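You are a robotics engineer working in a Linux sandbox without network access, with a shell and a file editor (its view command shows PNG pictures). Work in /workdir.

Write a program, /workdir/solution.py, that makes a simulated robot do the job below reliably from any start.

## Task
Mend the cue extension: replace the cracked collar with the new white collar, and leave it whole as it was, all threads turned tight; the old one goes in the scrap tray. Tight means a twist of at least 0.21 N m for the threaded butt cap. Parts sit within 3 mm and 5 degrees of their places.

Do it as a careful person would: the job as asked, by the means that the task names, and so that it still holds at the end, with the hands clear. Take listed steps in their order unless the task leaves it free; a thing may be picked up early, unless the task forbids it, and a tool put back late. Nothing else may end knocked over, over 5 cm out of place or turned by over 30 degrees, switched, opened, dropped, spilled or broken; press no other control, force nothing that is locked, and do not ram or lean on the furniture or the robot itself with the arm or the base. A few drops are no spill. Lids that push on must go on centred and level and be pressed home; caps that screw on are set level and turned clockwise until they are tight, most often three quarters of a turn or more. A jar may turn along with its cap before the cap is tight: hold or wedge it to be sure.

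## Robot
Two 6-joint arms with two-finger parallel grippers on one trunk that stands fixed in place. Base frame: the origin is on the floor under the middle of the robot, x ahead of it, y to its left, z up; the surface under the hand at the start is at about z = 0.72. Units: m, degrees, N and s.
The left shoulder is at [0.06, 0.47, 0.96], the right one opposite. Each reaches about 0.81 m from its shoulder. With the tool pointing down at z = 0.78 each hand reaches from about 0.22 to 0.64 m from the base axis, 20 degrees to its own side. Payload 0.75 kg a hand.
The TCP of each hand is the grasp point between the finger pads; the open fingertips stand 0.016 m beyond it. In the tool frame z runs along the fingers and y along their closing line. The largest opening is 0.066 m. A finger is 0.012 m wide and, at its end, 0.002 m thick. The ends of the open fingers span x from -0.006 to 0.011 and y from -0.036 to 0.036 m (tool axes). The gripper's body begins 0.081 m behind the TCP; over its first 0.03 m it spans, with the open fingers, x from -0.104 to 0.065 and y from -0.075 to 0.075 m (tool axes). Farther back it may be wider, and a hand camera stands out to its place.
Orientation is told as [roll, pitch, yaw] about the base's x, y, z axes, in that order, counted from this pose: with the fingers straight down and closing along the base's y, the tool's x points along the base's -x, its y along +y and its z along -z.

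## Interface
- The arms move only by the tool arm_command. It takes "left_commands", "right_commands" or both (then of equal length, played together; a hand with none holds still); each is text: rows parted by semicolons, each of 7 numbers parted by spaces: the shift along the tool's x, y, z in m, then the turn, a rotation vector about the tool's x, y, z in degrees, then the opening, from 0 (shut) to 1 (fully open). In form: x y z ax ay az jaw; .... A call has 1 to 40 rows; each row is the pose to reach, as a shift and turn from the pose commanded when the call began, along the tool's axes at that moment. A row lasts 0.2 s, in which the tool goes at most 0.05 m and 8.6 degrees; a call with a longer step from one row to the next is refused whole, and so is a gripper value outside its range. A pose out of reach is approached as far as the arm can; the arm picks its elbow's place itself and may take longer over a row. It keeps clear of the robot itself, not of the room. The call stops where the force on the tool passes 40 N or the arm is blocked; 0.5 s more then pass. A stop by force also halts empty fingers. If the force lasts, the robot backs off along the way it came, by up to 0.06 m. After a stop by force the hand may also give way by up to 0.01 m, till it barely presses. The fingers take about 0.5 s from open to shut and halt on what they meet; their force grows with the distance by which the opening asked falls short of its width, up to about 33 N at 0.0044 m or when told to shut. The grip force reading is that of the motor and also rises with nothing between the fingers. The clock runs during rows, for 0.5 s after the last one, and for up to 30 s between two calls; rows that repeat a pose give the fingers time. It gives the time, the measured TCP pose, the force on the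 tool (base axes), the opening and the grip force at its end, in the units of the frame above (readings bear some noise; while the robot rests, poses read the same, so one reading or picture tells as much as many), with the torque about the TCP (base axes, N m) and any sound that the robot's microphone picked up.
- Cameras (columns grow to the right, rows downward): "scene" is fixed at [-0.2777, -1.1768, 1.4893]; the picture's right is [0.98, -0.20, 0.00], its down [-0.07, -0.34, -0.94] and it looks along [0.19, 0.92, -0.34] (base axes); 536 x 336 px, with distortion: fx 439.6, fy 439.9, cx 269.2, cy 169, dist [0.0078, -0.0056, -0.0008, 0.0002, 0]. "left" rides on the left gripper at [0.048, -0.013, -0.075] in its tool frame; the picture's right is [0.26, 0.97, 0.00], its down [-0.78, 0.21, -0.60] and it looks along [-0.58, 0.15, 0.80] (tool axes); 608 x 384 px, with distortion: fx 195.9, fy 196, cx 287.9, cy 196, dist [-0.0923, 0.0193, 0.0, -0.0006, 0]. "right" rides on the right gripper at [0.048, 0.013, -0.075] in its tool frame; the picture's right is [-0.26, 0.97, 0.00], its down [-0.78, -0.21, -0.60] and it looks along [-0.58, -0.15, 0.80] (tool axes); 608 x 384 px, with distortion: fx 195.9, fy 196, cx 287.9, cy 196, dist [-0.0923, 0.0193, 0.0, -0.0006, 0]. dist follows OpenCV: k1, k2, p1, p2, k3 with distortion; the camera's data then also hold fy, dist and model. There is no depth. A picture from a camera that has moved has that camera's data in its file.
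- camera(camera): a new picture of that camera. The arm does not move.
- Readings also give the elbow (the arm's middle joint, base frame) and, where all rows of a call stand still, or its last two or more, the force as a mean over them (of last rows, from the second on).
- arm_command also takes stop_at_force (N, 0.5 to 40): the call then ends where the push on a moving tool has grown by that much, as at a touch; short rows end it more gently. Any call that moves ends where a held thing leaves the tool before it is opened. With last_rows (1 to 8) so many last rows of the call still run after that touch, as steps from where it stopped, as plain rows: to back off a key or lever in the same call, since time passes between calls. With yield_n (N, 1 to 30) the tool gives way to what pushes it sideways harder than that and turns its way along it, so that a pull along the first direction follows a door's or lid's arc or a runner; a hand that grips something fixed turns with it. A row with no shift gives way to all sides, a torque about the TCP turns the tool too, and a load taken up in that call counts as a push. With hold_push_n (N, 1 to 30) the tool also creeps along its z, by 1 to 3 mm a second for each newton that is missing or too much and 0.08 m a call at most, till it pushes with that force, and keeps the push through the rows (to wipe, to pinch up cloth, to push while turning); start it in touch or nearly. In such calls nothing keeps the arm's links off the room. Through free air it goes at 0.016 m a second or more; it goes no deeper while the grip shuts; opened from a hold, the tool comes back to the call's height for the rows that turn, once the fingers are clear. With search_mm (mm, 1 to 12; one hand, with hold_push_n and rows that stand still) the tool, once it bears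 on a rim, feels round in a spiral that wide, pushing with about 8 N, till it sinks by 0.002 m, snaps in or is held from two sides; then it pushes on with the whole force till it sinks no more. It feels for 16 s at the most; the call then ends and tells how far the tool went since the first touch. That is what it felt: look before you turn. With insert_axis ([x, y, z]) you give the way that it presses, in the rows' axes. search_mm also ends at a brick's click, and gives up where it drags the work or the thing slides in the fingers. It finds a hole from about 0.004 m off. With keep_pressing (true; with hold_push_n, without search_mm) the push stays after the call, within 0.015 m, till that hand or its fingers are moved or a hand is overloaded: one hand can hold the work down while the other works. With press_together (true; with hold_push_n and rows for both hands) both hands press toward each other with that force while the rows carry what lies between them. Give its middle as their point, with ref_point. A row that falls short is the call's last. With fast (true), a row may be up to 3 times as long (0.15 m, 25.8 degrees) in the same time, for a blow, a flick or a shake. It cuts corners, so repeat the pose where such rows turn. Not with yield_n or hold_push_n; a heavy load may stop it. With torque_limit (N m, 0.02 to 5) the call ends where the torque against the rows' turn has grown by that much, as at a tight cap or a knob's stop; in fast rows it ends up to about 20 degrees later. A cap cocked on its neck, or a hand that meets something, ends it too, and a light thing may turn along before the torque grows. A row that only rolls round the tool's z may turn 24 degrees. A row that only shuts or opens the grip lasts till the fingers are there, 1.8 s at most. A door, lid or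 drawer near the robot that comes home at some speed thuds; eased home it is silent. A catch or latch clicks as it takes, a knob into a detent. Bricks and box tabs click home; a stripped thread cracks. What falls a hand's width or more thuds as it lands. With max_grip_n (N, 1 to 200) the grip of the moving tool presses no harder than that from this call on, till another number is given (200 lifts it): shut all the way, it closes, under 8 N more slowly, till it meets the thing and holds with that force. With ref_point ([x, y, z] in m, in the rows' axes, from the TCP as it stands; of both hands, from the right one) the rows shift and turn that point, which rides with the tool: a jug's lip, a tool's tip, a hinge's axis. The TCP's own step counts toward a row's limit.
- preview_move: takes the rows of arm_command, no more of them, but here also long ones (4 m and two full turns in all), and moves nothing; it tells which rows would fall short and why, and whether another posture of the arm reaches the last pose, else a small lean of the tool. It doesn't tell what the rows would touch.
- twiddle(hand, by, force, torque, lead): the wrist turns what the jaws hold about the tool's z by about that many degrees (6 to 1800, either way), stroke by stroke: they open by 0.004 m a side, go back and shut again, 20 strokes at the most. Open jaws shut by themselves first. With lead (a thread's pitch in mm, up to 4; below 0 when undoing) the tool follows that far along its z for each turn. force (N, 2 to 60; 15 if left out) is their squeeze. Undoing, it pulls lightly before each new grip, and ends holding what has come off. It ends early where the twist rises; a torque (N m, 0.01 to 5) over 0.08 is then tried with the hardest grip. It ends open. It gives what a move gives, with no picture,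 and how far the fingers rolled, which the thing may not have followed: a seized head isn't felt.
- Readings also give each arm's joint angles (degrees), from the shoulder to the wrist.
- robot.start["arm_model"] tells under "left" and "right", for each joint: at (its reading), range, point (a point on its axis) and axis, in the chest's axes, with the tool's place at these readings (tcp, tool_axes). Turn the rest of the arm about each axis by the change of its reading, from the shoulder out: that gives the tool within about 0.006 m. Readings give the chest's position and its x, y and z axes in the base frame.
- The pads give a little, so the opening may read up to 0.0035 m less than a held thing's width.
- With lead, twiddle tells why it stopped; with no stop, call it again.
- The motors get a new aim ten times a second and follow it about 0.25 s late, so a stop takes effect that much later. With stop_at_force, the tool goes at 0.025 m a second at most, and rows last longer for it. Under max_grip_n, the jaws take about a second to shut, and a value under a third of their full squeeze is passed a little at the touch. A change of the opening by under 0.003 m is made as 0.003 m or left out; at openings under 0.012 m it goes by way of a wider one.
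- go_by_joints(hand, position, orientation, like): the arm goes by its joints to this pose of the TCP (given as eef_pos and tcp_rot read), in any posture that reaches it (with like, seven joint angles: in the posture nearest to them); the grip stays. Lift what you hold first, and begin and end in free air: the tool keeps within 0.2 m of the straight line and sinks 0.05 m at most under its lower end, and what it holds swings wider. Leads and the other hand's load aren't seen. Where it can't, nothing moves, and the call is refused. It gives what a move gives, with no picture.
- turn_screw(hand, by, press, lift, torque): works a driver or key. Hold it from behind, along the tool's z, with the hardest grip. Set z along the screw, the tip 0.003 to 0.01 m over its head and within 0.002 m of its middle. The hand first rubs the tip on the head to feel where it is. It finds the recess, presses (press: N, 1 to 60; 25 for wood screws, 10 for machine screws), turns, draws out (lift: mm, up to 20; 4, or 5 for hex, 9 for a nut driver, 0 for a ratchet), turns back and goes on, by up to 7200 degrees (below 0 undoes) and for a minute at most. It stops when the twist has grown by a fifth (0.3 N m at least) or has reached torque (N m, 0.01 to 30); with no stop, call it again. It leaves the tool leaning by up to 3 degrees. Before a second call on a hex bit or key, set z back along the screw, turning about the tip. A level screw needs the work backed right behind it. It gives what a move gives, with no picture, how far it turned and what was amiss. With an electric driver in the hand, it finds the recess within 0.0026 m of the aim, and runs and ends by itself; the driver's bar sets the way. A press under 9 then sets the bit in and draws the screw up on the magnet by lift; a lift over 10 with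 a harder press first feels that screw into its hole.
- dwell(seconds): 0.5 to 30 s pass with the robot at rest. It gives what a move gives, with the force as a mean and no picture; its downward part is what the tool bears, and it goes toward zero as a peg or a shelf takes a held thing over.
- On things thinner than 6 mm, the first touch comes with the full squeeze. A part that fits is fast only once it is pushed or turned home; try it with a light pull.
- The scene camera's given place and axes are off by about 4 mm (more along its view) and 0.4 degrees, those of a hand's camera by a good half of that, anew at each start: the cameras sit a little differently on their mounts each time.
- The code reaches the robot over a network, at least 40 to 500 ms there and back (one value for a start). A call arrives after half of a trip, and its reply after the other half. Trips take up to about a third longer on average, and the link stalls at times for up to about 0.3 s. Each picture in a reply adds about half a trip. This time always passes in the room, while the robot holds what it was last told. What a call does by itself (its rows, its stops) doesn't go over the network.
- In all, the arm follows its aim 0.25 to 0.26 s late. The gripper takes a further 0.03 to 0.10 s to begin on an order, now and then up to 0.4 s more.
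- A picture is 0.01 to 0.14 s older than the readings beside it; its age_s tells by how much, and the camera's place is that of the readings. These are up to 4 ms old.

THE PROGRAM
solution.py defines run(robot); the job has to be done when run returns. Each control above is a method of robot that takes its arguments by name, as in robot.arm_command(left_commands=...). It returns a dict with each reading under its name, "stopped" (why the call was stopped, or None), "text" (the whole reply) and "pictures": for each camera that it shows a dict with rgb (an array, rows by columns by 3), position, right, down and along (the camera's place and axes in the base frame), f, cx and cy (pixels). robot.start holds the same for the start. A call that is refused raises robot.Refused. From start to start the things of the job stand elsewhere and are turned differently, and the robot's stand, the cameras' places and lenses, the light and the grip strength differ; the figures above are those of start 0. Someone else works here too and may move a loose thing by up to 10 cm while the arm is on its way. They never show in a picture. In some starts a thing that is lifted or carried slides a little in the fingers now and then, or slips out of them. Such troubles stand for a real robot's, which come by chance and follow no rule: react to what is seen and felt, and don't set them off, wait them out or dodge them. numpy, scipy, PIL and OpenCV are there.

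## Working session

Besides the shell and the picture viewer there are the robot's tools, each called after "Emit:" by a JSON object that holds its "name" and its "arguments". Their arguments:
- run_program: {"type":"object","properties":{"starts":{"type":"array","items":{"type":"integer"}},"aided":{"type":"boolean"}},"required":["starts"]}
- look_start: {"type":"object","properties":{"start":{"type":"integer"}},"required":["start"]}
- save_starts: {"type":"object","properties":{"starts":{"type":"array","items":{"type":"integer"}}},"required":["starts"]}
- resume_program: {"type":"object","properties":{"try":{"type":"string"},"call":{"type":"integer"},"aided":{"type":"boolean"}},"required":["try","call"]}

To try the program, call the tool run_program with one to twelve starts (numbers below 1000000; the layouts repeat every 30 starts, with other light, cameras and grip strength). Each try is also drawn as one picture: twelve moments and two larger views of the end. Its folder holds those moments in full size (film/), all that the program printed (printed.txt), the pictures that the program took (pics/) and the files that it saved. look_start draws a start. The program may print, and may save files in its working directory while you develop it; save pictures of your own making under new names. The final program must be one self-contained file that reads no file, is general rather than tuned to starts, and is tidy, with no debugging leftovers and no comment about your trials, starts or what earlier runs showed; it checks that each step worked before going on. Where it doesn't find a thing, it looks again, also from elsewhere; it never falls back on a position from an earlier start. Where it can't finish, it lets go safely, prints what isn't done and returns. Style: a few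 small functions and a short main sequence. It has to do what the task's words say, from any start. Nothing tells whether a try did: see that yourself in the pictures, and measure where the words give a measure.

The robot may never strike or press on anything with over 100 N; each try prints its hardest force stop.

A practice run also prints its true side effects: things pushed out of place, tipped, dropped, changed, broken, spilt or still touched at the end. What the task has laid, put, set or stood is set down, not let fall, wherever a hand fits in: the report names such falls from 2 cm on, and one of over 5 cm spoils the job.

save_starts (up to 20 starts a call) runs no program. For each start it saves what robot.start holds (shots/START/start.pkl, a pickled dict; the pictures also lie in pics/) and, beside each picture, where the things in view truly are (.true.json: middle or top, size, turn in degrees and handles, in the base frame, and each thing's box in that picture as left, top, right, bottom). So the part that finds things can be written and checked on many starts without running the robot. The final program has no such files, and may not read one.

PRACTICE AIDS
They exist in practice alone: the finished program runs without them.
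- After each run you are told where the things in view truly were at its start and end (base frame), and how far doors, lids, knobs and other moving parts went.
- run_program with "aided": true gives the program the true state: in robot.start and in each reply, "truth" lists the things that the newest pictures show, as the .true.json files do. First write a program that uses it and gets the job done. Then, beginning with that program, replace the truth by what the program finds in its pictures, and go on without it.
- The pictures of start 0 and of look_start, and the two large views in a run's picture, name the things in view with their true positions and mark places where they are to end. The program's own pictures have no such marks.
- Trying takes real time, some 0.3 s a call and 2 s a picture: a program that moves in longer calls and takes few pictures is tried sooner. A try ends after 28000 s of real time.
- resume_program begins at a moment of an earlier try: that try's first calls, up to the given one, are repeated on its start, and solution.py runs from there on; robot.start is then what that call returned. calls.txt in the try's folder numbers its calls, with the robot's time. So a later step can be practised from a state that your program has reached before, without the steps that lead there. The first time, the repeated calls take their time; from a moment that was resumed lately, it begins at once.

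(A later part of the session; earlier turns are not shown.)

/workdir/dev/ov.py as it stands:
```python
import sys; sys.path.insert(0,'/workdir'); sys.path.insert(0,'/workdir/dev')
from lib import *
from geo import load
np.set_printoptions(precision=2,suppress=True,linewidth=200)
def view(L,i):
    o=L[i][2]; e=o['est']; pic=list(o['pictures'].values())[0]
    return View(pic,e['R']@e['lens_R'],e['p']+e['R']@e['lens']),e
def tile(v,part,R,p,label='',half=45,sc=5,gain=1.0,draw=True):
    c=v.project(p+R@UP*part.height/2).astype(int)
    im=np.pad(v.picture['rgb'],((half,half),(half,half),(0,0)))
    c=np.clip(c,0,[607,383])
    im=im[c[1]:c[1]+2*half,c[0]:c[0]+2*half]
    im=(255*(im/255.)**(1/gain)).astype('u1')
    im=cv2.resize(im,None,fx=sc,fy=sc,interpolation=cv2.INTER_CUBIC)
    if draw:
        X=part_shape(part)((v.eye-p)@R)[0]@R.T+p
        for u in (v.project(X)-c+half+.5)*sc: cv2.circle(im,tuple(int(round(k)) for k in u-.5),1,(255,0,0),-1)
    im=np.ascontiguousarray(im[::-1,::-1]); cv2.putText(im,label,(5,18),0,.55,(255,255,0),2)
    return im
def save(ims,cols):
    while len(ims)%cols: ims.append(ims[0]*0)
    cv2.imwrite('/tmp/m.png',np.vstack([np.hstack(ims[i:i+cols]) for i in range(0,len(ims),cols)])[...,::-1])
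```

```bash
cd /workdir; ls; md5sum solution.py /tmp/final_019.py; cat mk.sh; wc -l src/*.py; cat src/a_vision.py
```

```text
__pycache__
dev
lib.py
mk.sh
pics
runs
shots
solution.py
src
start0
b775aeecb71d4a74a63e08507921fc29  solution.py
b775aeecb71d4a74a63e08507921fc29  /tmp/final_019.py
#!/bin/bash
cd /workdir; cat src/a_vision.py src/b_arm.py src/c_job.py > lib.py
if [ "$1" = final ]; then cp lib.py solution.py; else cat lib.py src/z_dev.py > solution.py; fi
if [ -n "$2" ]; then echo "REPLAY=('$1',$2)" >> solution.py; fi
python3 -m py_compile solution.py
  366 src/a_vision.py
  248 src/b_arm.py
  604 src/c_job.py
   66 src/z_dev.py
 1284 total
"""Mend the cue extension: strip the rod, scrap the cracked collar, rebuild with the white one.

Lengths are in metres and heights count from the table. The vise is the landmark: each picture
of it corrects the arm's readings, and the parts are found by their rims in the same pictures.
"""
from typing import NamedTuple

import cv2
import numpy as np
from scipy.ndimage import gaussian_filter1d, map_coordinates
from scipy.spatial.transform import Rotation

UP = np.array([0.0, 0.0, 1.0])
FLAT = np.array([1.0, 1.0, 0.0])
LEVEL = np.eye(3)
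FINGERS_DOWN = np.diag([-1.0, 1.0, -1.0])
TABLE = 0.72
ROD_TOP = 0.156
CLEAR = 0.175  # fingertips and held parts travel at this height
PLATE_HALF = np.array([0.04, 0.06])
TRAY_HALF = np.array([0.05, 0.055])
CELL = 0.004
GRID = np.stack(np.meshgrid(np.arange(0.1, 0.8, CELL), np.arange(-0.6, 0.6, CELL), 0.0,
                            indexing="ij"), -1)[:, :, 0]
BLUE, GREEN, RED, YELLOW, BLACK, PALE, CREAM, ORANGE, MIRROR, ANY = range(10)


class Part(NamedTuple):
    name: str
    colour: int
    seat: float  # height of its underside on the rod
    height: float
    bite: float  # the fingertips end this far above its underside
    leans: tuple = (10, 16)  # leans of the hand, in degrees, that suit it at the rod
    radius: float = 0.0158
    hole: float = 0.006


BUMPER = Part("bumper", BLACK, 0.147, 0.018, 0.003, radius=0.0136, hole=0.0)
CAP = Part("butt cap", GREEN, 0.125, 0.020, 0.004, (0,), radius=0.0155, hole=0.0053)
INLAY = Part("blue ring", BLUE, 0.115, 0.010, 0.003)
WEIGHT = Part("brass weight", YELLOW, 0.101, 0.014, 0.004)
SLEEVE = Part("red sleeve", RED, 0.073, 0.028, 0.014)
TRIM = Part("silver ring", MIRROR, 0.063, 0.010, 0.003)
OLD_COLLAR = Part("cracked collar", CREAM, 0.045, 0.018, 0.008, (22, 28, 34))
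NEW_COLLAR = Part("white collar", PALE, 0.045, 0.018, 0.011)
UPPER_PARTS = (BUMPER, CAP, INLAY, WEIGHT, SLEEVE, TRIM)


class Mishap(Exception):
    """A step went wrong and may be tried again."""


class GiveUp(Exception):
    """The job cannot be finished."""


def turn(vector):
    return Rotation.from_rotvec(vector).as_matrix()


def turn_of(R):
    return Rotation.from_matrix(R).as_rotvec()


def unit(v):
    return v / np.linalg.norm(v, axis=-1, keepdims=True)


def apart(a, b):
    """Distance as seen from above."""
    return np.linalg.norm((a - b)[..., :2], axis=-1)


def bearing(v):
    return np.degrees(np.arctan2(v[1], v[0]))


def spokes(degrees):
    a = np.radians(degrees)
    return np.stack([np.cos(a), np.sin(a), 0 * a], -1)


def lattice(*axes):
    return np.stack(np.meshgrid(*axes), -1).reshape(-1, 3)


def span(half, step):
    return np.linspace(-half, half, 2 * round(half / step) + 1)


def hand_axes(yaw, lean=0.0):
    """Tool axes with the fingers leaning from straight down toward the bearing yaw."""
    return turn(UP * np.radians(yaw)) @ turn([0, -np.radians(lean), 0]) @ FINGERS_DOWN


# ---------------------------------------------------------------- pictures

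class View:
    """A picture, balanced so that the table is grey at 1, with the camera's axes and place."""

    def __init__(self, picture, R, eye):
        self.picture, self.R, self.eye = picture, R, eye
        rgb = picture["rgb"].astype("f4")
        pixels = rgb[::4, ::4].reshape(-1, 3)
        light = pixels.mean(1)
        grey = pixels[(light > 90) & (np.ptp(pixels, axis=1) < 0.3 * light)]
        self.image = rgb / (np.median(grey, 0) if len(grey) > 300 else np.float32(160))
        h, s, v = cv2.split(cv2.cvtColor(self.image, cv2.COLOR_RGB2HSV))
        self.colours = np.stack([
            (h > 190) & (h < 250) & (s > 0.22) & (v > 0.15),
            (h > 100) & (h < 170) & (s > 0.35) & (v > 0.12),
            ((h < 16) | (h > 320)) & (s > 0.3) & (v > 0.2),
            (h > 28) & (h < 60) & (s > 0.4) & (v > 0.25),
            v < 0.33,
            (s < 0.14) & (v > 0.55),
            (h > 25) & (h < 60) & (s > 0.13) & (s < 0.5) & (v > 0.4),
            (h > 12) & (h < 33) & (s > 0.6) & (v > 0.4),
            s < 0.3], -1).astype("f4")
        soft = np.sqrt(cv2.GaussianBlur(self.image, (0, 0), 0.8))
        dv, du = np.gradient(soft, axis=(0, 1))
        self.slopes = np.stack([du * du, du * dv, dv * dv], -1).sum(2)

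    def project(self, X):
        Y = (X - self.eye) @ self.R
        depth = np.maximum(Y[..., 2], 1e-6)
        x, y = np.clip(Y[..., 0] / depth, -3, 3), np.clip(Y[..., 1] / depth, -3, 3)
        k1, k2, p1, p2, k3 = self.picture["dist"]
        r2 = x * x + y * y
        gain = 1 + r2 * (k1 + r2 * (k2 + r2 * k3))
        u = x * gain + 2 * p1 * x * y + p2 * (r2 + 2 * x * x)
        v = y * gain + p1 * (r2 + 2 * y * y) + 2 * p2 * x * y
        return np.stack([self.picture["f"] * u + self.picture["cx"],
                         self.picture["fy"] * v + self.picture["cy"]], -1)

    def sample(self, layer, pixels):
        """A layer's values at these pixels; 0 outside the picture."""
        index = np.clip(np.rint(pixels), -1, layer.shape[1::-1]).astype(int) + 1
        border = [(1, 1), (1, 1)] + [(0, 0)] * (layer.ndim - 2)
        return np.pad(layer, border)[index[..., 1], index[..., 0]]

    def plane(self, height):
        """The points of a level plane, about one for each pixel."""
        x, y = np.meshgrid(np.arange(-1.7, 1.8, 0.005), np.arange(-1.1, 1.1, 0.005))
        rays = np.stack([x.ravel(), y.ravel(), np.ones(x.size)], 1) @ self.R.T
        rays = rays[unit(rays)[:, 2] < -0.45]
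        return self.eye + rays * ((height - self.eye[2]) / rays[:, 2:])

    def edges(self, pixels, normals, colour, reach):
        """Offset and weight of the edge along each normal where that colour ends."""
        steps = np.arange(-reach - 2, reach + 2.01, 0.5)
        profile = 0
        for aside in (-0.7, 0.7, 0):
            start = pixels + aside * normals[:, ::-1] * [-1, 1]
            line = (start[:, None] + steps[:, None] * normals[:, None]).astype("f4")
            profile = profile + cv2.remap(self.image, line, None, cv2.INTER_CUBIC) / 3
        layer = np.broadcast_to(colour[:, None], line.shape[:2])
        share = map_coordinates(self.colours, [line[..., 1], line[..., 0], layer], order=1)
        ends = np.where(colour[:, None] == ANY, 1, np.clip(share[:, 1:-7] - share[:, 7:-1], 0, 1))
        slope = 2 * np.linalg.norm(gaussian_filter1d(profile, 1.0, axis=1, order=1), axis=2)
        middle = slope[:, 4:-4]
        score = middle * ends * (middle >= slope[:, 3:-5]) * (middle >= slope[:, 5:-3])
        best = score.argmax(1) + 4
        a, b, c = (slope[np.arange(len(best)), best + k] for k in (-1, 0, 1))
        offset = steps[best] + 0.25 * (a - c) / np.minimum(a - 2 * b + c, -1e-6)
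        return offset, np.clip(score.max(1) / 0.08, 0, 1) ** 2

    def likeness(self, part, places, R=LEVEL):
        """From 0 to 1, how well the part's colour and rims are seen at each of these places."""
        toward = unit(((self.eye - places) @ R) * FLAT)[:, None]

        def arc(which, radius, z, degrees):
            s = spokes(degrees)
            out = s[:, :1] * toward[which] + s[:, 1:2] * np.cross(UP, toward[which])
            return self.project(places[which, None] + (radius * out + z * UP) @ R.T)

        top = part.height - (0.0004 if part.hole else 0.005)
        faces = [arc(slice(None), 0.0105, top, np.arange(30, 360, 60)),
                 arc(slice(None), part.radius, part.height / 2, np.array([-40, 0, 40]))]
        tint = self.sample(self.colours[..., part.colour], np.hstack(faces)).mean(1)
        kept = tint > 0.2
        near = top if part.colour == MIRROR else 0.0004  # a mirror's side looks like the table
        rims = [arc(kept, part.radius - 0.0003, top, np.linspace(80, 280, 11)),
                arc(kept, part.radius - 0.0003, near, np.linspace(-80, 80, 7))]
        if part.hole:
            rims.append(arc(kept, part.hole, top, np.linspace(-45, 360, 10)))
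        a, b = np.moveaxis(unit(np.hstack([r[:, 2:] - r[:, :-2] for r in rims]) + 1e-9), -1, 0)
        slopes = self.sample(self.slopes, np.hstack([r[:, 1:-1] for r in rims]))
        across, along = (np.sqrt(np.abs((slopes * np.stack(w, -1)).sum(-1)))
                         for w in ([b * b, -2 * a * b, a * a], [a * a, 2 * a * b, b * b]))
        score = np.zeros(len(places))
        rim = np.maximum(across - 1.5 * along, 0)
        score[kept] = (0.8 * np.minimum(rim / 0.025, 1) + 0.2 * np.tanh(rim / 0.08)).mean(1)
        return score * np.minimum(tint / 0.4, 1)

    def pinpoint(self, part, places):
        """The part's exact place near these, and from 0 to 1 how well it is seen there."""
        best = places[self.likeness(part, places).argmax()]
        _, place, share, _ = self.fit(part_shape(part), LEVEL, best, 0.002, 0.01, (4, 3, 2, 2, 2))
        score = self.likeness(part, place + lattice(*[span(0.001, 0.0005)] * 3)).max()
        return place, (score + share) / 2

    def stands_free(self, place):
        """Whether the ground round the place is light, unlike that of the leaflet's drawings."""
        around = self.project(place + 0.028 * spokes(np.arange(0, 360, 15)))
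        return self.sample(self.colours, around)[:, [BLUE, BLACK]].max(1).mean() < 0.45

    def boxes(self, colour, half, height):
        """Poses of the upright rectangles of that colour and size, the likeliest first."""
        seen = self.sample(np.dstack([self.colours[..., colour], 1 - self.colours[..., BLACK]]),
                           self.project(GRID + height * UP))
        evidence = (2 * seen[..., 0] - 1) * seen[..., 1]
        patch = GRID[:51, :51] - GRID[25, 25]
        turns = [turn(UP * np.radians(yaw)) for yaw in range(-90, 90, 6)]
        scores = []
        for R in turns:
            margin = (np.abs(patch @ R)[..., :2] - half).max(-1)
            inside, around = margin < 0, (margin > 0.004) & (margin < 0.02)
            scores.append(cv2.filter2D(evidence, -1, inside / inside.sum() - around / around.sum()))
        scores, found = np.array(scores), []
        while scores.max() > 0.75 and len(found) < 4:
            k, i, j = np.unravel_index(scores.argmax(), scores.shape)
            found.append((turns[k], GRID[i, j]))
            scores[:, apart(GRID, GRID[i, j]) < 0.04] = 0
        return found

    def room(self):
        """For each cell of the grid, the radius of the bare table that is seen round it."""
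        smooth = np.sqrt(self.slopes[..., 0] + self.slopes[..., 2]) < 0.02
        bare = (self.colours[..., PALE] > 0) & smooth & (self.image.mean(2) < 1.3)
        bare = cv2.erode(cv2.medianBlur(bare.astype("u1"), 3), np.ones((3, 3), "u1"))
        return CELL * cv2.distanceTransform(self.sample(bare, self.project(GRID)), cv2.DIST_L2, 5)

    def fit(self, shape, R, p, shift, tilt, reaches=(8, 8, 6, 4, 3, 2, 2, 2)):
        """Pull a shape's outline onto the edges: pose, share of the outline met, information."""
        prior = np.diag(1 / np.repeat([shift, np.radians(tilt)], 3) ** 2)
        moved = np.zeros(6)
        for reach in reaches:
            X, tangent, outward, colour = shape((self.eye - p) @ R)
            X = X @ R.T + p
            pixels = self.project(X)
            shown = ((pixels > 3) & (pixels < np.array(self.image.shape[1::-1]) - 4)).all(1)
            if shown.sum() < 15:
                return R, p, 0.0, None
            D = np.stack([(self.project(X + 1e-5 * e) - pixels) / 1e-5 for e in LEVEL], -1)
            normal = unit(np.einsum("nij,nj->ni", D, tangent @ R.T) + 1e-9)[:, ::-1] * [-1, 1]
            normal *= np.sign(np.einsum("ni,nij,nj->n", normal, D, outward @ R.T))[:, None]
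            G = np.einsum("ni,nij->nj", normal, D)
            J = np.hstack([G, np.cross(X - p, G)])[shown]
            offset, weight = self.edges(pixels[shown], normal[shown], colour[shown], reach)
            met = (weight > 0.1) & (np.abs(offset) < 1)
            weight = weight / (1 + (4 * offset / reach) ** 2) / (0.2 * reach) ** 2
            information = J.T @ (weight[:, None] * J)
            step = np.linalg.solve(information + prior, J.T @ (weight * offset) - prior @ moved)
            moved += step
            p, R = p + step[:3], turn(step[3:]) @ R
        return R, p, met.sum() / max(len(met), 0.7 * len(X)), information


# ---------------------------------------------------------------- shapes
# A shape maps the eye's place to outline points, their tangents, outward ways and colours.

def gather(strokes):
    """Join strokes of (points, tangent, outward, visible, colour), keeping what is visible."""
    columns = zip(*[(X, X * 0 + T, X * 0 + N, np.broadcast_to(seen, len(X)), np.full(len(X), c))
                    for X, T, N, seen, c in strokes])
    X, T, N, seen, colour = (np.concatenate(column) for column in columns)
    return X[seen], T[seen], N[seen], colour[seen]


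def hole_rim(centre, radius, colour, count):
    out = spokes(np.arange(count) * 360 / count)
    return centre + radius * out, np.cross(UP, out), -out, True, colour


def hidden(X, eye):
    """Which points lie behind the vise's jaws or behind the stack."""
    ray = eye - X
    a, b = ([-0.024, -0.04, 0] - X) / ray, ([0.024, 0.04, 0.042] - X) / ray
    by_jaws = np.maximum(a, b).min(1) > np.maximum(np.minimum(a, b).max(1), 0.008)
    nearest = -(X * ray)[:, :2].sum(1) / (ray[:, :2] ** 2).sum(1)
    nearest = np.clip(nearest, 0, (ROD_TOP - X[:, 2]) / ray[:, 2])
    return by_jaws | (apart(X, -nearest[:, None] * ray) < 0.018)


def vise_shape(stack):
    """The vise's plate and screws, and the coloured parts among those of the stack."""
    def shape(eye):
        half, strokes = PLATE_HALF - 0.0001, []
        for a, b in ((0, 1), (1, 0)):
            for sign in (-1, 1):
                out, along = sign * LEVEL[b], LEVEL[a]
                facing = eye @ out > half[b]
                X = out * half[b] + np.outer(np.linspace(-0.84, 0.84, 14) * half[a], along)
                X[:, 2] = 0.0005 if facing else 0.00825
                strokes.append((X, along, out + (-UP if facing else UP), True, BLUE))
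                screw = np.array([0.0299 * sign, 0.0499 * (2 * a - 1), 0.0116])
                strokes.append(hole_rim(screw, 0.00345, BLUE, 8))
        strokes = [(X, T, N, ~hidden(X, eye), c) for X, T, N, _, c in strokes]
        out, distance = spokes(np.arange(0, 360, 15)), np.hypot(*eye[:2])
        for part in set(stack) & {BUMPER, CAP, INLAY, WEIGHT, SLEEVE}:
            r, ring, colour = part.radius, part.radius * out + part.seat * UP, part.colour
            front = out @ eye > r + 0.003
            if part is BUMPER:
                strokes.append((ring + 0.012 * UP, np.cross(UP, out), out, ~front, colour))
                continue
            strokes.append((ring, np.cross(UP, out), -UP, front, colour))
            spread = np.degrees(np.arccos(min(r / distance, 1)))
            heights = np.outer(part.seat + np.linspace(0.25, 0.75, 4) * part.height, UP)
            for side in spokes(bearing(eye) + np.array([-spread, spread])):
                strokes.append((r * side + heights, UP, side, distance > 1.3 * r, colour))
        return gather(strokes)
    return shape


def part_shape(part):
    """A part's silhouette and the rim of its hole; the origin is under its middle."""
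    r, h, bevel = part.radius, part.height, 0.0003 if part is CAP else 0.0008
    profile = [(r - bevel, 0), (r, bevel), (r, h - bevel), (r - bevel, h)]
    if part is BUMPER:
        profile[2:] = [(r, 0.011), (0.0125, 0.014), (0.0095, 0.0165), (0.005, h)]
    elif part.colour == MIRROR:
        profile = [(r - bevel / 2, h - bevel / 2)]
    X = np.vstack([radius * spokes(np.arange(0, 360, 6)) + z * UP for radius, z in profile])

    def shape(eye):
        Y = (X - eye) @ np.linalg.svd([h / 2 * UP - eye])[2].T
        flat = 1000 * Y[:, 1:] / Y[:, :1]
        hull = cv2.convexHull(flat.astype("f4"), returnPoints=False)[:, 0]
        hull = np.r_[hull, hull[0]]
        length = np.r_[0, np.cumsum(np.linalg.norm(np.diff(flat[hull], axis=0), axis=1))]
        marks = np.arange(40) / 40 * length[-1]
        k = np.searchsorted(length, marks, "right") - 1
        tangent = X[hull[k + 1]] - X[hull[k]]
        points = X[hull[k]] + tangent * ((marks - length[k]) / np.diff(length)[k])[:, None]
        strokes = [(points, tangent, points - X.mean(0), True, ANY)]
        return gather(strokes + [hole_rim(h * UP, part.hole, ANY, 16)] * (part.hole > 0))
    return shape


def finger_shape(width):
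    """The ends of the open fingers, in the tool's axes."""
    outer, outer_way = np.array([[8.63, 2.66, 16], [4.08, 8.47, -20]]) / 1000
    inner, inner_way = np.array([[-0.9, -0.15, 16], [-7.33, 2.05, -20]]) / 1000
    up, across = np.linspace(0.1, 1, 8)[:, None], np.linspace(0.2, 0.8, 4)[:, None]
    end = (outer - inner) * LEVEL[0]
    lines = [(outer + up * outer_way, outer_way, [1, 0, 0]),
             (inner + up * inner_way, inner_way, [-1, -1, 0]),
             (inner + across * end, end, [0, -1, 1])]
    return lambda eye: gather([((X + [0, width / 2, 0]) * m, T * m, N * m, True, BLACK)
                               for m in np.array([[1, 1, 1], [1, -1, 1]]) for X, T, N in lines])


def find_vise(view, stack, near=None):
    """The vise's pose in the view and the fit's information, or None."""
    best, best_score = None, 0.36
    for box in view.boxes(BLUE, PLATE_HALF, 0.008):
        for rough in ((4, (14, 14, 12, 10, 8, 6)), (0.3, (10, 10, 8, 8))):
            R, p, _, _ = view.fit(vise_shape(stack), *box, 0.02, *rough)
            R, p, share, information = view.fit(vise_shape(stack), R, p, 0.02, 4)
            score = share - 10 * (1 - R[2, 2])
            if score > best_score and abs(p[2]) < 0.06 and (near is None or apart(p, near) < 0.1):
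                best, best_score = (R, p, information), score
    return best
```

```bash
cd /workdir; cat /tmp/tb.py; cat dev/raw.py; cat dev/ed.py
```

```text
import sys; sys.path.insert(0,'/workdir/dev')
from raw import *
import pickle,os
from multiprocessing import Pool
cv2.setNumThreads(1)
TR={}
for s in range(30):
    for f in glob.glob('/workdir/shots/%d/pics/*.true.json'%s):
        T=json.load(open(f)); T=T if isinstance(T,list) else T.get('things',T)
        for t in T:
            if 'tray' in t['name'] and 'centre' in t: TR[s]=np.array(t['centre'])*FLAT
VAR=[(12,33,.6),(10,30,.45),(10,30,.33),(10,28,.33),(10,28,.25)]
IN=lattice(span(.044,.004),span(.048,.004),.014)
def one(run):
    tray=TR[int(run.split('start')[1])%30]; out=[]; P=pics(run)
    near=[f for f in P if apart(np.array(json.load(open(f[:-4]+'.json'))['position']),tray)<.14]
    for f in sorted(set(P[2:11]+near[:12]+P[20::25])):
        v=raw(f); h,s,val=cv2.split(cv2.cvtColor(v.image,cv2.COLOR_RGB2HSV)); row=[]
        vis=v.sample(1-v.colours[...,BLACK],v.project(tray+IN)).mean()
        for a,b,c in VAR:
            v.colours[...,ORANGE]=(h>a)&(h<b)&(s>c)&(val>.4)
            row.append([(float(apart(p,tray)),float(v.sample(v.colours[...,ORANGE],v.project(p+IN@R.T)).mean()),(p[:2]*1e3).round().tolist()) for R,p in v.boxes(ORANGE,TRAY_HALF,.014)])
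        out.append((run,f.split('/')[-1][:5],float(vis),float(v.eye[2]),row))
    return out
if __name__=='__main__':
    runs=[os.path.basename(d) for d in sorted(glob.glob('/workdir/runs/01[6-9]*'))]
    with Pool(2) as p: R=sum(p.map(one,runs),[])
    pickle.dump(R,open('/tmp/tb.pkl','wb'))
    R=[r for r in R if r[3]>.2]
    for k,var in enumerate(VAR):
        for need in (0,.5,.65):
            F=[(r,[b for b in r[4][k] if b[1]>need][:1]) for r in R]
            print(var,need,'clear n',sum(r[2]>.9 for r in R),'hit',sum(bool(b) and b[0][0]<.06 for r,b in F if r[2]>.9),'all hits',sum(bool(b) and b[0][0]<.06 for r,b in F),'false',sum(bool(b) and b[0][0]>=.06 for r,b in F))
import sys; sys.path.insert(0,'/workdir/dev')
from ov import *
import json,glob
def raw(f):
    j=json.load(open(f[:-4]+'.json')); pic=dict(j); pic['rgb']=cv2.imread(f)[...,::-1].copy()
    R=turn(turn_of(np.array([j['right'],j['down'],j['along']]).T))
    return View(pic,R,np.array(j['position'])-TABLE*UP)
def pics(run): return sorted([f for f in glob.glob('/workdir/runs/%s/pics/*.png'%run) if 'scene' not in f],key=lambda f:int(f.split('/')[-1].split('_')[0]))
def sub(f,a,b,n=1):
    s=open(f).read(); assert s.count(a)>=1,(f,a)
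    if n==1: assert s.count(a)==1,(f,a,s.count(a))
    open(f,'w').write(s.replace(a,b))
A,B,C,D=['/workdir/src/'+n for n in ('a_vision.py','b_arm.py','c_job.py','z_dev.py')]
```

```bash
cd /workdir; cat src/b_arm.py; sed -n 1,300p src/c_job.py
```

```text
# ---------------------------------------------------------------- arms

JOINTS = [0, 1, 3, 4, 5, 6]
PLAY = np.radians([0.10, 0.75, 0.28, 0.12, 0.08, 0.12])  # friction holds each joint this far back
SAG = np.radians([0, -1.1, -0.45, 0, 0, 0])
STIFFNESS = np.array([43, 265, 227, 10, 37, 10])  # of the joints, in N m a radian
UPPER_ARM, FOREARM, HAND = 0.306, 0.3, 0.2
STRETCH = 0.594  # with the wrist farther from the shoulder, the arm gets unsteady
OPEN = 0.8
ROLL_END = 160


def spreads(joints, shift, tilt):
    """Covariance of the errors in the readings: joint angles, then shift and turn of the tool."""
    return np.diag(np.r_[np.radians(joints), shift, np.radians([tilt] * 3)] ** 2)


class Arm:
    """One arm: its kinematics, what is known of the errors in its readings, and its moves."""

    def __init__(self, robot, side):
        self.robot, self.side = robot, side
        start = robot.start
        model = start["arm_model"][side]
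        chest, origin = np.array(start["chest axes"]).T, start["chest position"] - TABLE * UP
        self.q0 = np.radians(model["at"])[JOINTS]
        self.points = np.array(model["point"])[JOINTS] @ chest.T + origin
        self.axes = unit(np.array(model["axis"])[JOINTS] @ chest.T)
        self.tool = (chest @ model["tcp"] + origin,
                     turn(turn_of(chest @ np.array(model["tool_axes"]).T)))
        self.low, self.high = (np.radians(model["range"])[JOINTS] + np.radians([4, -4])).T
        self.low[2] = np.radians(28)  # keeps the elbow from stretching straight
        self.sign = s = 1 if side == "left" else -1
        self.lens = np.array([0.048, -0.0127 * s, -0.0752])
        self.lens_axes = turn(turn_of(np.array([[0.256 * s, 0.9667, 0],
                                                [-0.7757, 0.2054 * s, -0.5967],
                                                [-0.5768, 0.1527 * s, 0.8024]]).T))
        self.error = self.lasting_error = np.zeros(12)
        self.doubt = spreads([2, 0.5, 0.5, 2, 3, 2], [0.02, 0.02, 0.008], 0.3)
        self.jaw, self.holding, self.ready, self.heard = 1.0, False, False, ""
        self.read(start)
        self.aim = self.q

    def kinematics(self, q):
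        """Place, axes and Jacobian of the tool as the motors would read them."""
        R, t, axes, points = LEVEL, np.zeros(3), [], []
        for axis, point, r in zip(self.axes, self.points, turn(self.axes * (q - self.q0)[:, None])):
            axes.append(R @ axis)
            points.append(R @ point + t)
            R, t = R @ r, t + R @ (point - r @ point)
        p = R @ self.tool[0] + t
        return p, R @ self.tool[1], np.hstack([np.cross(axes, p - np.array(points)), axes]).T

    def corrected(self, q):
        p, R, J = self.kinematics(q + self.error[:6])
        return p + self.error[6:9], turn(self.error[9:]) @ R, J

    def pose(self):
        return self.corrected(self.q)[:2]

    def wrist(self):
        """The wrist's roll in degrees, counter-clockwise as seen from above."""
        return self.sign * np.degrees(self.q[5])

    def solve(self, model, p, R, seed, slop=(0.1, 0.1, 0.1, 0.1, 0.1, 0.5), freedom=1000):
        """Joint angles for a pose, trading its slop (mm, degrees) against leaving the seed."""
        weight = 1 / np.r_[np.array(slop[:3]) / 1000, np.radians(slop[3:])]
        stay, q = np.ones(6) / np.radians(freedom) ** 2, seed
        for _ in range(25):
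            p0, R0, J = model(q)
            J, miss = weight[:, None] * J, weight * np.r_[p - p0, turn_of(R @ R0.T)]
            free = np.ones(6, bool)
            for _ in range(2):
                step = np.linalg.solve((J * free).T @ (J * free) + np.diag(stay + 100),
                                       free * (J.T @ miss + stay * (seed - q)))
                free &= ~((q <= self.low) & (step < 0) | (q >= self.high) & (step > 0))
            step /= max(1, np.abs(step).max() / 0.3)
            q = np.clip(q + step, np.minimum(self.low, q), np.maximum(self.high, q))
            if np.abs(step).max() < 1e-4:
                break
        return q

    def shoulder(self):
        return self.points[1] + self.error[6:9]

    def facing(self, point):
        return bearing(point - self.shoulder())

    def reaches(self, p, R):
        """Whether the pose is in reach with the wrist well bent."""
        wrist = p - HAND * R[:, 2] - self.shoulder()
        length = np.linalg.norm(wrist)
        if not 0.2 < length < STRETCH:
            return False
        drop = np.arccos((length ** 2 + FOREARM ** 2 - UPPER_ARM ** 2) / (2 * length * FOREARM))
        pitch, ahead = np.arcsin(wrist[2] / length) - drop, unit(wrist * FLAT)
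        below = np.sin(pitch) * ahead - np.cos(pitch) * UP
        return R[:, 2] @ below > np.sin(np.radians(10))

    def eased(self, p, R):
        """The axes, leaned outward as far as it takes to keep the elbow bent at this place."""
        wrist = p - HAND * R[:, 2] - self.shoulder()
        excess = max(np.linalg.norm(wrist) - STRETCH, 0)
        return turn(excess / HAND * np.cross(unit(wrist * FLAT), UP)) @ R

    def read(self, reply):
        side = self.side
        R = Rotation.from_euler("xyz", reply[side + "_tcp_rot"], degrees=True).as_matrix()
        self.q = self.solve(self.kinematics, reply[side + "_eef_pos"] - TABLE * UP,
                            R @ FINGERS_DOWN, np.radians(reply[side + "_joint angles"])[JOINTS],
                            (0.15, 0.15, 0.15, 0.06, 0.06, 0.06), 0.1)
        self.width = reply[side + "_gripper_width"]
        self.push = reply[side + "_ft_force"][2]
        self.twist = reply[side + "_wrist_torque"][2]
        self.heard += str(reply.get("heard", ""))

    def look(self):
        picture = self.robot.camera(camera=self.side)["pictures"][self.side]
        p, R = self.pose()
        return View(picture, R @ self.lens_axes, p + R @ self.lens)

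    def find_lens(self):
        """Measure the camera's place on the hand from the open fingertips."""
        p, R = self.pose()
        _, seen, share, _ = self.look().fit(finger_shape(self.width), R, p, 0.004, 0.001,
                                            (12, 12, 8, 6, 4, 3, 2, 2))
        if share > 0.8:
            self.lens = self.lens - R.T @ (seen - p)
        return share > 0.8

    def correct(self, view, seen, true, information, lasting):
        """Correct the readings and the view by a landmark's seen and true (axes, place)."""
        p, _, J = self.corrected(self.q)
        H = np.hstack([J, np.eye(6)])
        H[:3] += np.cross(LEVEL, p - seen[1]) @ H[3:]
        miss = np.r_[true[1] - seen[1], turn_of(true[0] @ seen[0].T)]
        miss += H @ (self.error - self.lasting_error)
        doubt = self.doubt + spreads([0.05, 0.1, 0.1, 0.2, 0.2, 0.4], [0.001] * 3, 0.05)
        gain = H.T @ np.linalg.inv(H @ doubt @ H.T + np.linalg.inv(information + np.eye(6)))
        self.error = self.lasting_error + doubt @ gain @ miss
        if lasting:
            self.lasting_error = self.lasting_error + self.doubt @ gain @ miss
            self.doubt = self.doubt - self.doubt @ gain @ H @ self.doubt
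        p, R = self.pose()
        view.R, view.eye = R @ self.lens_axes, p + R @ self.lens

    def send(self, rows, **options):
        """Play rows; true if the call ended early in the way that its options ask for."""
        text = ";".join(" ".join("%.6f" % v for v in [*row, self.jaw]) for row in rows)
        reply = self.robot.arm_command(**{self.side + "_commands": text}, **options)
        self.read(reply)
        if reply["stopped"]:
            self.aim = self.q
        elif "hold_push_n" in options:
            self.aim = self.pushing(options["hold_push_n"])
        if self.holding and self.width < 0.008:
            self.holding = False
            raise Mishap("the part is no longer in the fingers")
        if reply["stopped"] and not {"torque_limit", "search_mm"} & set(options):
            raise Mishap(reply["stopped"])
        return bool(reply["stopped"])

    def follow(self, path, pressing=False):
        """Pass through joint angles, leading each joint by its friction and sag."""
        before = last = self.q
        lead, aims = np.clip(self.aim - before, -PLAY, PLAY), [self.aim]
        for q in path:
            turning = np.abs(q - last) > np.radians(0.05)
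            lead = np.where(turning, np.sign(q - last) * PLAY, lead)
            last = np.where(turning, q, last)
            step = q + lead - aims[-1]
            speed = self.kinematics(q)[2] @ step
            pieces = int(max(np.linalg.norm(speed[:3]) / 0.042, np.linalg.norm(speed[3:]) / 0.13,
                             np.abs(step[:5]).max() / 0.1))
            aims += list(aims[-1] + np.outer(np.arange(1, pieces + 2) / (pieces + 1), step))
        poses = [self.kinematics(aim + SAG)[:2] for aim in aims + aims[-1:]]
        for first in range(0, len(poses) - 1, 40):
            p0, R0 = poses[first]
            self.send([[*(R0.T @ (p - p0)), *np.degrees(turn_of(R0.T @ R))]
                       for p, R in poses[first + 1:first + 41]])
        moved = np.abs(self.q - before) > np.radians(0.3)
        rest = np.where(moved, lead, np.clip(aims[-1] - self.q, -PLAY, PLAY))
        self.aim = aims[-1] if pressing else self.q + rest

    def move(self, *poses, step=0.03, pressing=False):
        """Go straight through the poses; with pressing, the last may lie beyond a contact."""
        path, (p0, R0) = [self.q], self.pose()
        for p, R in poses:
            w = turn_of(R @ R0.T)
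            count = int(max(np.linalg.norm(p - p0) / step, np.linalg.norm(w) / 0.1)) + 1
            for f in np.arange(1, count + 1) / count:
                between = p0 + f * (p - p0), turn(f * w) @ R0
                path.append(self.solve(self.corrected, *between, path[-1]))
            p0, R0 = p, R
        self.follow(path[1:], pressing)

    def settle(self, p, R, across=0.0008, upright=0.0012):
        """Trim until the tool rests at the pose, sparing the sticky shoulder joint."""
        for slack in np.linspace(1, 4, 12):
            p0, R0 = self.pose()
            tilt = np.degrees(np.linalg.norm(turn_of(R0 @ R.T)[:2]))
            miss = max(apart(p0, p) / across, (abs(p0[2] - p[2]) / upright) ** 2, tilt ** 2)
            if miss < slack or self.push > 14:
                return
            if np.linalg.norm(p0 - p) > 0.006:
                self.move((p, R))
            else:
                slop = (0.2, 0.2, 300 * upright, 0.4, 0.4, 2)
                self.follow([self.solve(self.corrected, p, R, self.q, slop, [2, 0.25, 2, 2, 2, 2])])

    def lower_until_touch(self, p, R):
        """Come down on the pose from just above it, step by step, until something bears."""
        self.move((p + 0.008 * UP, R), step=0.015)
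        free = self.push
        for depth in np.arange(-0.003, 0.016, 0.004):
            self.move((p - depth * UP, R), step=0.004, pressing=True)
            if self.push > free + 5 or self.pose()[0][2] > p[2] - depth + 0.005:
                return

    def pushing(self, force):
        """The aim with which the tool pushes straight down on what it touches."""
        return self.q - force * self.kinematics(self.q)[2][2] / STIFFNESS

    def relax(self):
        if (np.abs(self.aim - self.q) > 1.01 * PLAY).any():
            self.move(self.pose())

    def shut(self, force=200, holding=True):
        self.jaw, self.holding = 0.0, holding
        self.send([[0] * 6] * 2, max_grip_n=force)

    def open(self):
        self.holding = False
        self.relax()
        self.jaw = OPEN
        self.send([[0] * 6] * 2, max_grip_n=200)

    def roll(self, to, step=20, **options):
        """Roll the wrist to that angle; true if a torque limit ended it."""
        angle = self.wrist() - to
        count, stopped = int(abs(angle) / step) + 1, False
        for first in range(0, count, 40):
            rows = [[0] * 5 + [angle * (i + 1) / count] for i in range(min(count - first, 40))]
            stopped = stopped or self.send(rows, **options)
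        self.aim = np.r_[self.aim[:5], self.q[5]]
        return stopped


# ---------------------------------------------------------------- the job

PAD = np.array([0.0038, 0, 0.016])  # middle of the fingertips, in the tool's axes
PALM = 0.088  # the rod's end may stand this far into the hand
ROLL_AXIS = np.array([0, 0, 0.016])
HAND_BOXES = np.array([[[-5, -34, 6], [11, 34, 16]],
                       [[-9, -38, -4], [13, 38, 6]],
                       [[-12, -44, -14], [16, 44, -4]],
                       [[-16, -52, -24], [20, 52, -14]],
                       [[-22, -69, -81], [28, 69, -24]],
                       [[25, -35, -110], [68, 35, -60]],
                       [[-32, -75, -300], [35, 75, -81]],
                       [[-110, -30, -200], [0, 30, -88]]]) / 1000
LOOKOUTS = np.array([[x, y, 0] for x in (0.42, 0.28, 0.53) for y in (0.1, -0.1, 0.28, -0.28)])
SPOTS = GRID[::3, ::3].reshape(-1, 3)
NEARBY = lattice(span(0.007, 0.0005), span(0.007, 0.0005), span(0.009, 0.003))
ON_AXIS = [span(0.0015, 0.0005)] * 2
PLANK = lattice(0.172, span(0.16, 0.02), [0.08, 0.1, 0.12, 0.14])  # the robot's own front edge
LEANS = (10, 0, 16, 22, 28, 34)
TIGHT = 0.42  # N m as read, with a margin for the wrist's friction


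def clearance(p, R, points):
    """Least distance of the points from the open hand."""
    local = ((points - p) @ R)[:, None]
    outside = np.maximum(HAND_BOXES[:, 0] - local, local - HAND_BOXES[:, 1])
    return (np.linalg.norm(np.maximum(outside, 0), axis=2) + np.minimum(outside.max(2), 0)).min()


class Job:
    def __init__(self, robot):
        self.arms = [Arm(robot, side) for side in ("left", "right")]
        self.mishaps = (Mishap, robot.Refused, np.linalg.LinAlgError)
        self.arm = self.main = self.vise = self.tray = self.held = None
        self.stack = {OLD_COLLAR, *UPPER_PARTS}  # the parts that haven't been touched yet
        self.places, self.fast = {}, set()
        self.usable = SPOTS[:, 0] > 0.26  # the spots where a part may be parked
        self.lean, self.offset = 0.0, PAD  # how the part lies in the hand

    # ------------------------------------------------------------ getting about

    def rod(self, height):
        return self.vise[1] + height * UP

    def on_rod(self, place):
        return apart(place, self.rod(0)) < 0.005 and place[2] > 0.03

    def in_tray(self, place):
        return (np.abs((place - self.tray[1]) @ self.tray[0])[:2] < TRAY_HALF - 0.01).all()

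    def held_place(self):
        p, R = self.arm.pose()
        return p + R @ self.offset

    def carrying(self, place, R=None):
        """The tool pose that has the held part level at this place."""
        if R is None:
            R = hand_axes(self.arm.facing(place), self.lean)
            R = self.arm.eased(place - R @ self.offset, R)
        return place - R @ self.offset, R

    def above(self, p, R):
        lowest = (R @ (self.offset if self.held else PAD))[2]
        p = np.r_[p[:2], max(p[2], CLEAR - lowest)]
        return p, self.arm.eased(p, R)

    def rise(self, step=0.03):
        target = self.above(*self.arm.pose())
        for _ in range(3):
            if self.arm.pose()[0][2] < target[0][2] - 0.008:
                self.arm.move(target, step=step)
        if abs(self.arm.wrist()) > 110:
            self.arm.roll(0)

    def travel(self, p, R):
        self.rise()
        over = self.above(p, R)
        self.arm.move(over)
        if over[0][2] > p[2] + 0.002:
            self.arm.move((p, R), step=0.02)

    def rest(self):
        if self.arm:
            p = np.array([0.26, 0.33 * self.arm.sign, 0.33])
            self.travel(p, hand_axes(self.arm.facing(p)))
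        self.arm = None

    def use(self, arm):
        if arm is not self.arm:
            self.rest()
            self.arm = arm
        if self.vise and not arm.ready:
            self.calibrate()

    def nearest_arm(self, point):
        return min(self.arms, key=lambda arm: apart(arm.shoulder(), point))

    def hover(self, point, height=0.195):
        """Go where the camera sees the point clear of the fingers."""
        yaw = self.arm.facing(point)
        for lean in [self.lean] if self.held else [10, 20, 30, 40]:
            back = height * (np.tan(np.radians(lean)) - 0.18) * spokes(np.array(yaw))
            p, R = point * FLAT + height * UP - back, hand_axes(yaw, lean)
            if self.arm.reaches(p, R):
                break
        self.travel(*self.above(p, R))

    # ------------------------------------------------------------ looking

    def look(self, at_vise=False):
        """Take a picture; at the vise, correct the arm's readings by it."""
        view = self.arm.look()
        if not at_vise:
            return view
        R, p, share, information = view.fit(vise_shape(self.stack), *self.vise, 0.01, 2)
        if share < 0.4 or not self.arm.ready:
            found = find_vise(view, self.stack, self.rod(0))
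            if not found:
                raise Mishap("the vise is not in view")
            R, p, information = found
            R = R if R[:, 0] @ self.vise[0][:, 0] > 0 else R * [-1, -1, 1]
        lasting = INLAY in self.stack or not self.arm.ready
        self.arm.correct(view, (R, p), self.vise, information, lasting)
        return view

    def set_vise(self, view):
        found = find_vise(view, self.stack)
        if found:
            R, p, _ = found
            away = R[:, 0] * np.sign(R[:, 0] @ p)
            self.vise = turn(UP * np.radians(bearing(away))), p * FLAT
        return found

    def calibrate(self):
        """Measure where the camera sits and how the readings err, from round the vise."""
        arm, lens_found = self.arm, False
        toward = arm.facing(self.rod(0))
        distance = min(apart(arm.shoulder(), self.rod(0)) - 0.04, 0.63)
        for index, aside in enumerate((0, 8, -8)):
            point = arm.shoulder() * FLAT + distance * spokes(np.array(toward + aside))
            self.hover(point, 0.25 - 0.02 * index)
            lens_found = lens_found or arm.find_lens()
            if arm is self.main and index == 0:
                self.set_vise(arm.look())
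            self.look(at_vise=True)
        arm.ready = True

    def survey(self):
        """Find the vise, choose the arm that works at it, and find the tray and the new collar."""
        for arm in self.arms:
            self.use(arm)
        for point in LOOKOUTS:
            self.use(self.nearest_arm(point))
            self.hover(point, 0.3)
            if self.set_vise(self.arm.look()):
                break
        else:
            raise Mishap("the vise was not found")
        self.main = self.nearest_arm(self.rod(0))
        self.use(self.main)
        self.places = {part: self.rod(part.seat) for part in self.stack}
        self.find(NEW_COLLAR)
        self.find_tray()
        return True

    def views(self, near):
        """Pictures from over a place, then from ever farther round it."""
        for index, point in enumerate([near, *LOOKOUTS[np.argsort(apart(LOOKOUTS, near))]]):
            yield self.look_at(point, 0.27 if index else 0.195)

    def look_at(self, point, height=0.195):
        if not self.held:
            able = [arm for arm in (self.arm, self.main) if arm and arm.ready
                    and apart(arm.shoulder(), point) < 0.72]
            self.use(self.main if self.on_rod(point) else (able + [self.nearest_arm(point)])[0])
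        self.hover(point, height)
        return self.look(at_vise=self.on_rod(point))

    def find_tray(self):
        for view in self.views(self.tray[1] if self.tray else self.rod(0)):
            found = view.boxes(ORANGE, TRAY_HALF, 0.014)
            if found:
                self.tray = found[0]
                return
        raise Mishap("the scrap tray was not found")

    def spot(self, view, part, expected):
        """Where the part stands in this view, on the rod or on the table, or None."""
        if part in self.places and apart(expected, self.rod(0)) < 0.03:
            heights = np.arange(part.seat - 0.003, ROD_TOP + 0.002, 0.001)
            place, quality = view.pinpoint(part, self.rod(0) + lattice(*ON_AXIS, heights))
            if quality > (0.45 if part.colour == MIRROR else 0.55):
                return place
        places = view.plane(part.height) - part.height * UP
        local = (places - self.rod(0)) @ self.vise[0]
        places = places[(local[:, 0] < 0.2) & (np.abs(local[:, :2]) > PLATE_HALF + 0.004).any(1)]
        for other in set(self.places) - {part}:
            top = self.places[other] + other.height * UP - view.eye
            miss = np.cross(unit(places + part.height * UP - view.eye), top)
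            places = places[np.linalg.norm(miss, axis=1) > 0.08 * np.linalg.norm(top)]
        score, finds = view.likeness(part, places) + 0.3 * (apart(places, expected) < 0.02), []
        for _ in range(3):
            best = places[score.argmax()]
            score[apart(places, best) < 0.02] = 0
            place, quality = view.pinpoint(part, best + NEARBY)
            as_expected = apart(place, expected) < 0.025
            if quality > (0.62 if as_expected else 0.66) and view.stands_free(place):
                finds.append((as_expected, quality, tuple(place)))
        return np.array(max(finds)[2]) if finds else None

    def find(self, part):
        """Look for the part where it should be, then elsewhere; a find is checked from above."""
        expected = self.places.get(part, self.rod(0))
        for index, view in enumerate(self.views(expected)):
            place = self.spot(view, part, expected)
            if place is not None and (index or apart(place, expected) > 0.03):
                second = self.spot(self.look_at(place), part, place)
                place = second if second is not None and apart(second, place) < 0.025 else None
            if place is not None:
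                self.places[part] = place
                return place
        raise Mishap("the %s was not found" % part.name)

    def measure(self, part):
        """The part's place, from close by."""
        place = self.places[part]
        view = self.look(at_vise=self.on_rod(place))
        places = place + NEARBY
        if self.on_rod(place):
            places = self.rod(place[2]) + lattice(*ON_AXIS, span(0.006, 0.0005))
        place, quality = view.pinpoint(part, places)
        if quality < 0.5:
            raise Mishap("the %s is not where it was" % part.name)
        self.places[part] = place
        return place

    def check_hold(self, view):
        """Measure how the part lies in the fingers, as it may have slid or tipped."""
        part, (p, R) = self.held, self.arm.pose()
        slides = lattice(span(0.007, 0.0005), 0, span(0.007, 0.0005))
        middle, best = part.bite + 0.003, 0
        for tip in (0, -8, 8, -16, 16, -24, 24):
            tipped = hand_axes(0, self.lean + tip)
            grip = self.offset + middle * (hand_axes(0, self.lean) - tipped)[2]
            axes, places = R @ tipped.T, p + (grip + slides) @ R.T
            score = view.likeness(part, places, axes) - 15 * np.linalg.norm(slides, axis=1)
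            if score.max() > best + (0.08 if tip else 0):
                best, found = score.max(), (axes, places[score.argmax()], tip)
        if best < 0.3:
            raise Mishap("the %s lies askew in the fingers" % part.name)
        axes, place, _, _ = view.fit(part_shape(part), *found[:2], 0.001,
                                     3 if found[2] else 0.01, (3, 2, 2, 2))
        up = R.T @ axes[:, 2]
        self.offset, self.lean = R.T @ (place - p), np.degrees(np.arctan2(-up[0], -up[2]))

    # ------------------------------------------------------------ planning

    def obstacles(self, but):
        """Points on the vise, the rod, the tray's rim and the other parts."""
        vise = [lattice(span(0.04, 0.008), span(0.06, 0.008), 0.01),
                lattice(span(0.022, 0.007), span(0.038, 0.008), [0.025, 0.04]),
                lattice(span(0.024, 0.008), [-0.05, -0.06, -0.07], 0.032),
                lattice([-0.004, 0.004], [-0.004, 0.004], np.linspace(0.04, ROD_TOP, 16))]
        rim = lattice(span(TRAY_HALF[0], 0.005), span(TRAY_HALF[1], 0.005), 0.025)
        rim = rim[(np.abs(rim[:, :2]) > TRAY_HALF - 0.006).any(1)]
        parts = [place + part.radius * spokes(np.arange(0, 360, 30)) + part.height * UP
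                 for part, place in self.places.items() if part is not but]
        return np.vstack([np.vstack(vise) @ self.vise[0].T + self.vise[1],
                          rim @ self.tray[0].T + self.tray[1], *parts])

    def approach(self, arm, lean, part, place):
        """Tool axes with which the hand gets at the part at this place, or None."""
        tips, yaw = place + part.bite * UP, arm.facing(place)
        if self.on_rod(place):
            R = hand_axes(yaw, lean)
            suits = arm is self.main and lean in part.leans
            return R if suits and (part is CAP or arm.reaches(tips - R @ PAD, R)) else None
        drift = arm.pose()[0] - arm.kinematics(arm.q)[0]
        points = np.vstack([self.obstacles(part), PLANK + [drift[0], place[1], 0]])
        best, best_score = None, -np.inf
        for aside in sorted(range(-105, 106, 15), key=abs):
            R = hand_axes(yaw + aside, lean)
            p = tips - R @ PAD
            if arm.reaches(p, R) and arm.reaches(p + 0.04 * UP, R):
                room = clearance(p, R, points)
                score = min(room, 0.01) - abs(aside) * 4e-5
                if room > 0.001 and score > best_score:
                    best, best_score = R, score
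                if room > 0.01:
                    break
        return best

    def tray_place(self, arm, lean):
        """A place in the tray and tool axes to lay the collar there, nearly level, or None."""
        for back in (0, 0.01, 0.02):
            place = self.tray[1] + 0.004 * UP - back * spokes(np.array(arm.facing(self.tray[1])))
            for tip in (0, -6, 6, -12, 12):
                R = self.approach(arm, lean + tip, OLD_COLLAR, place)
                if R is not None:
                    return place, R
```

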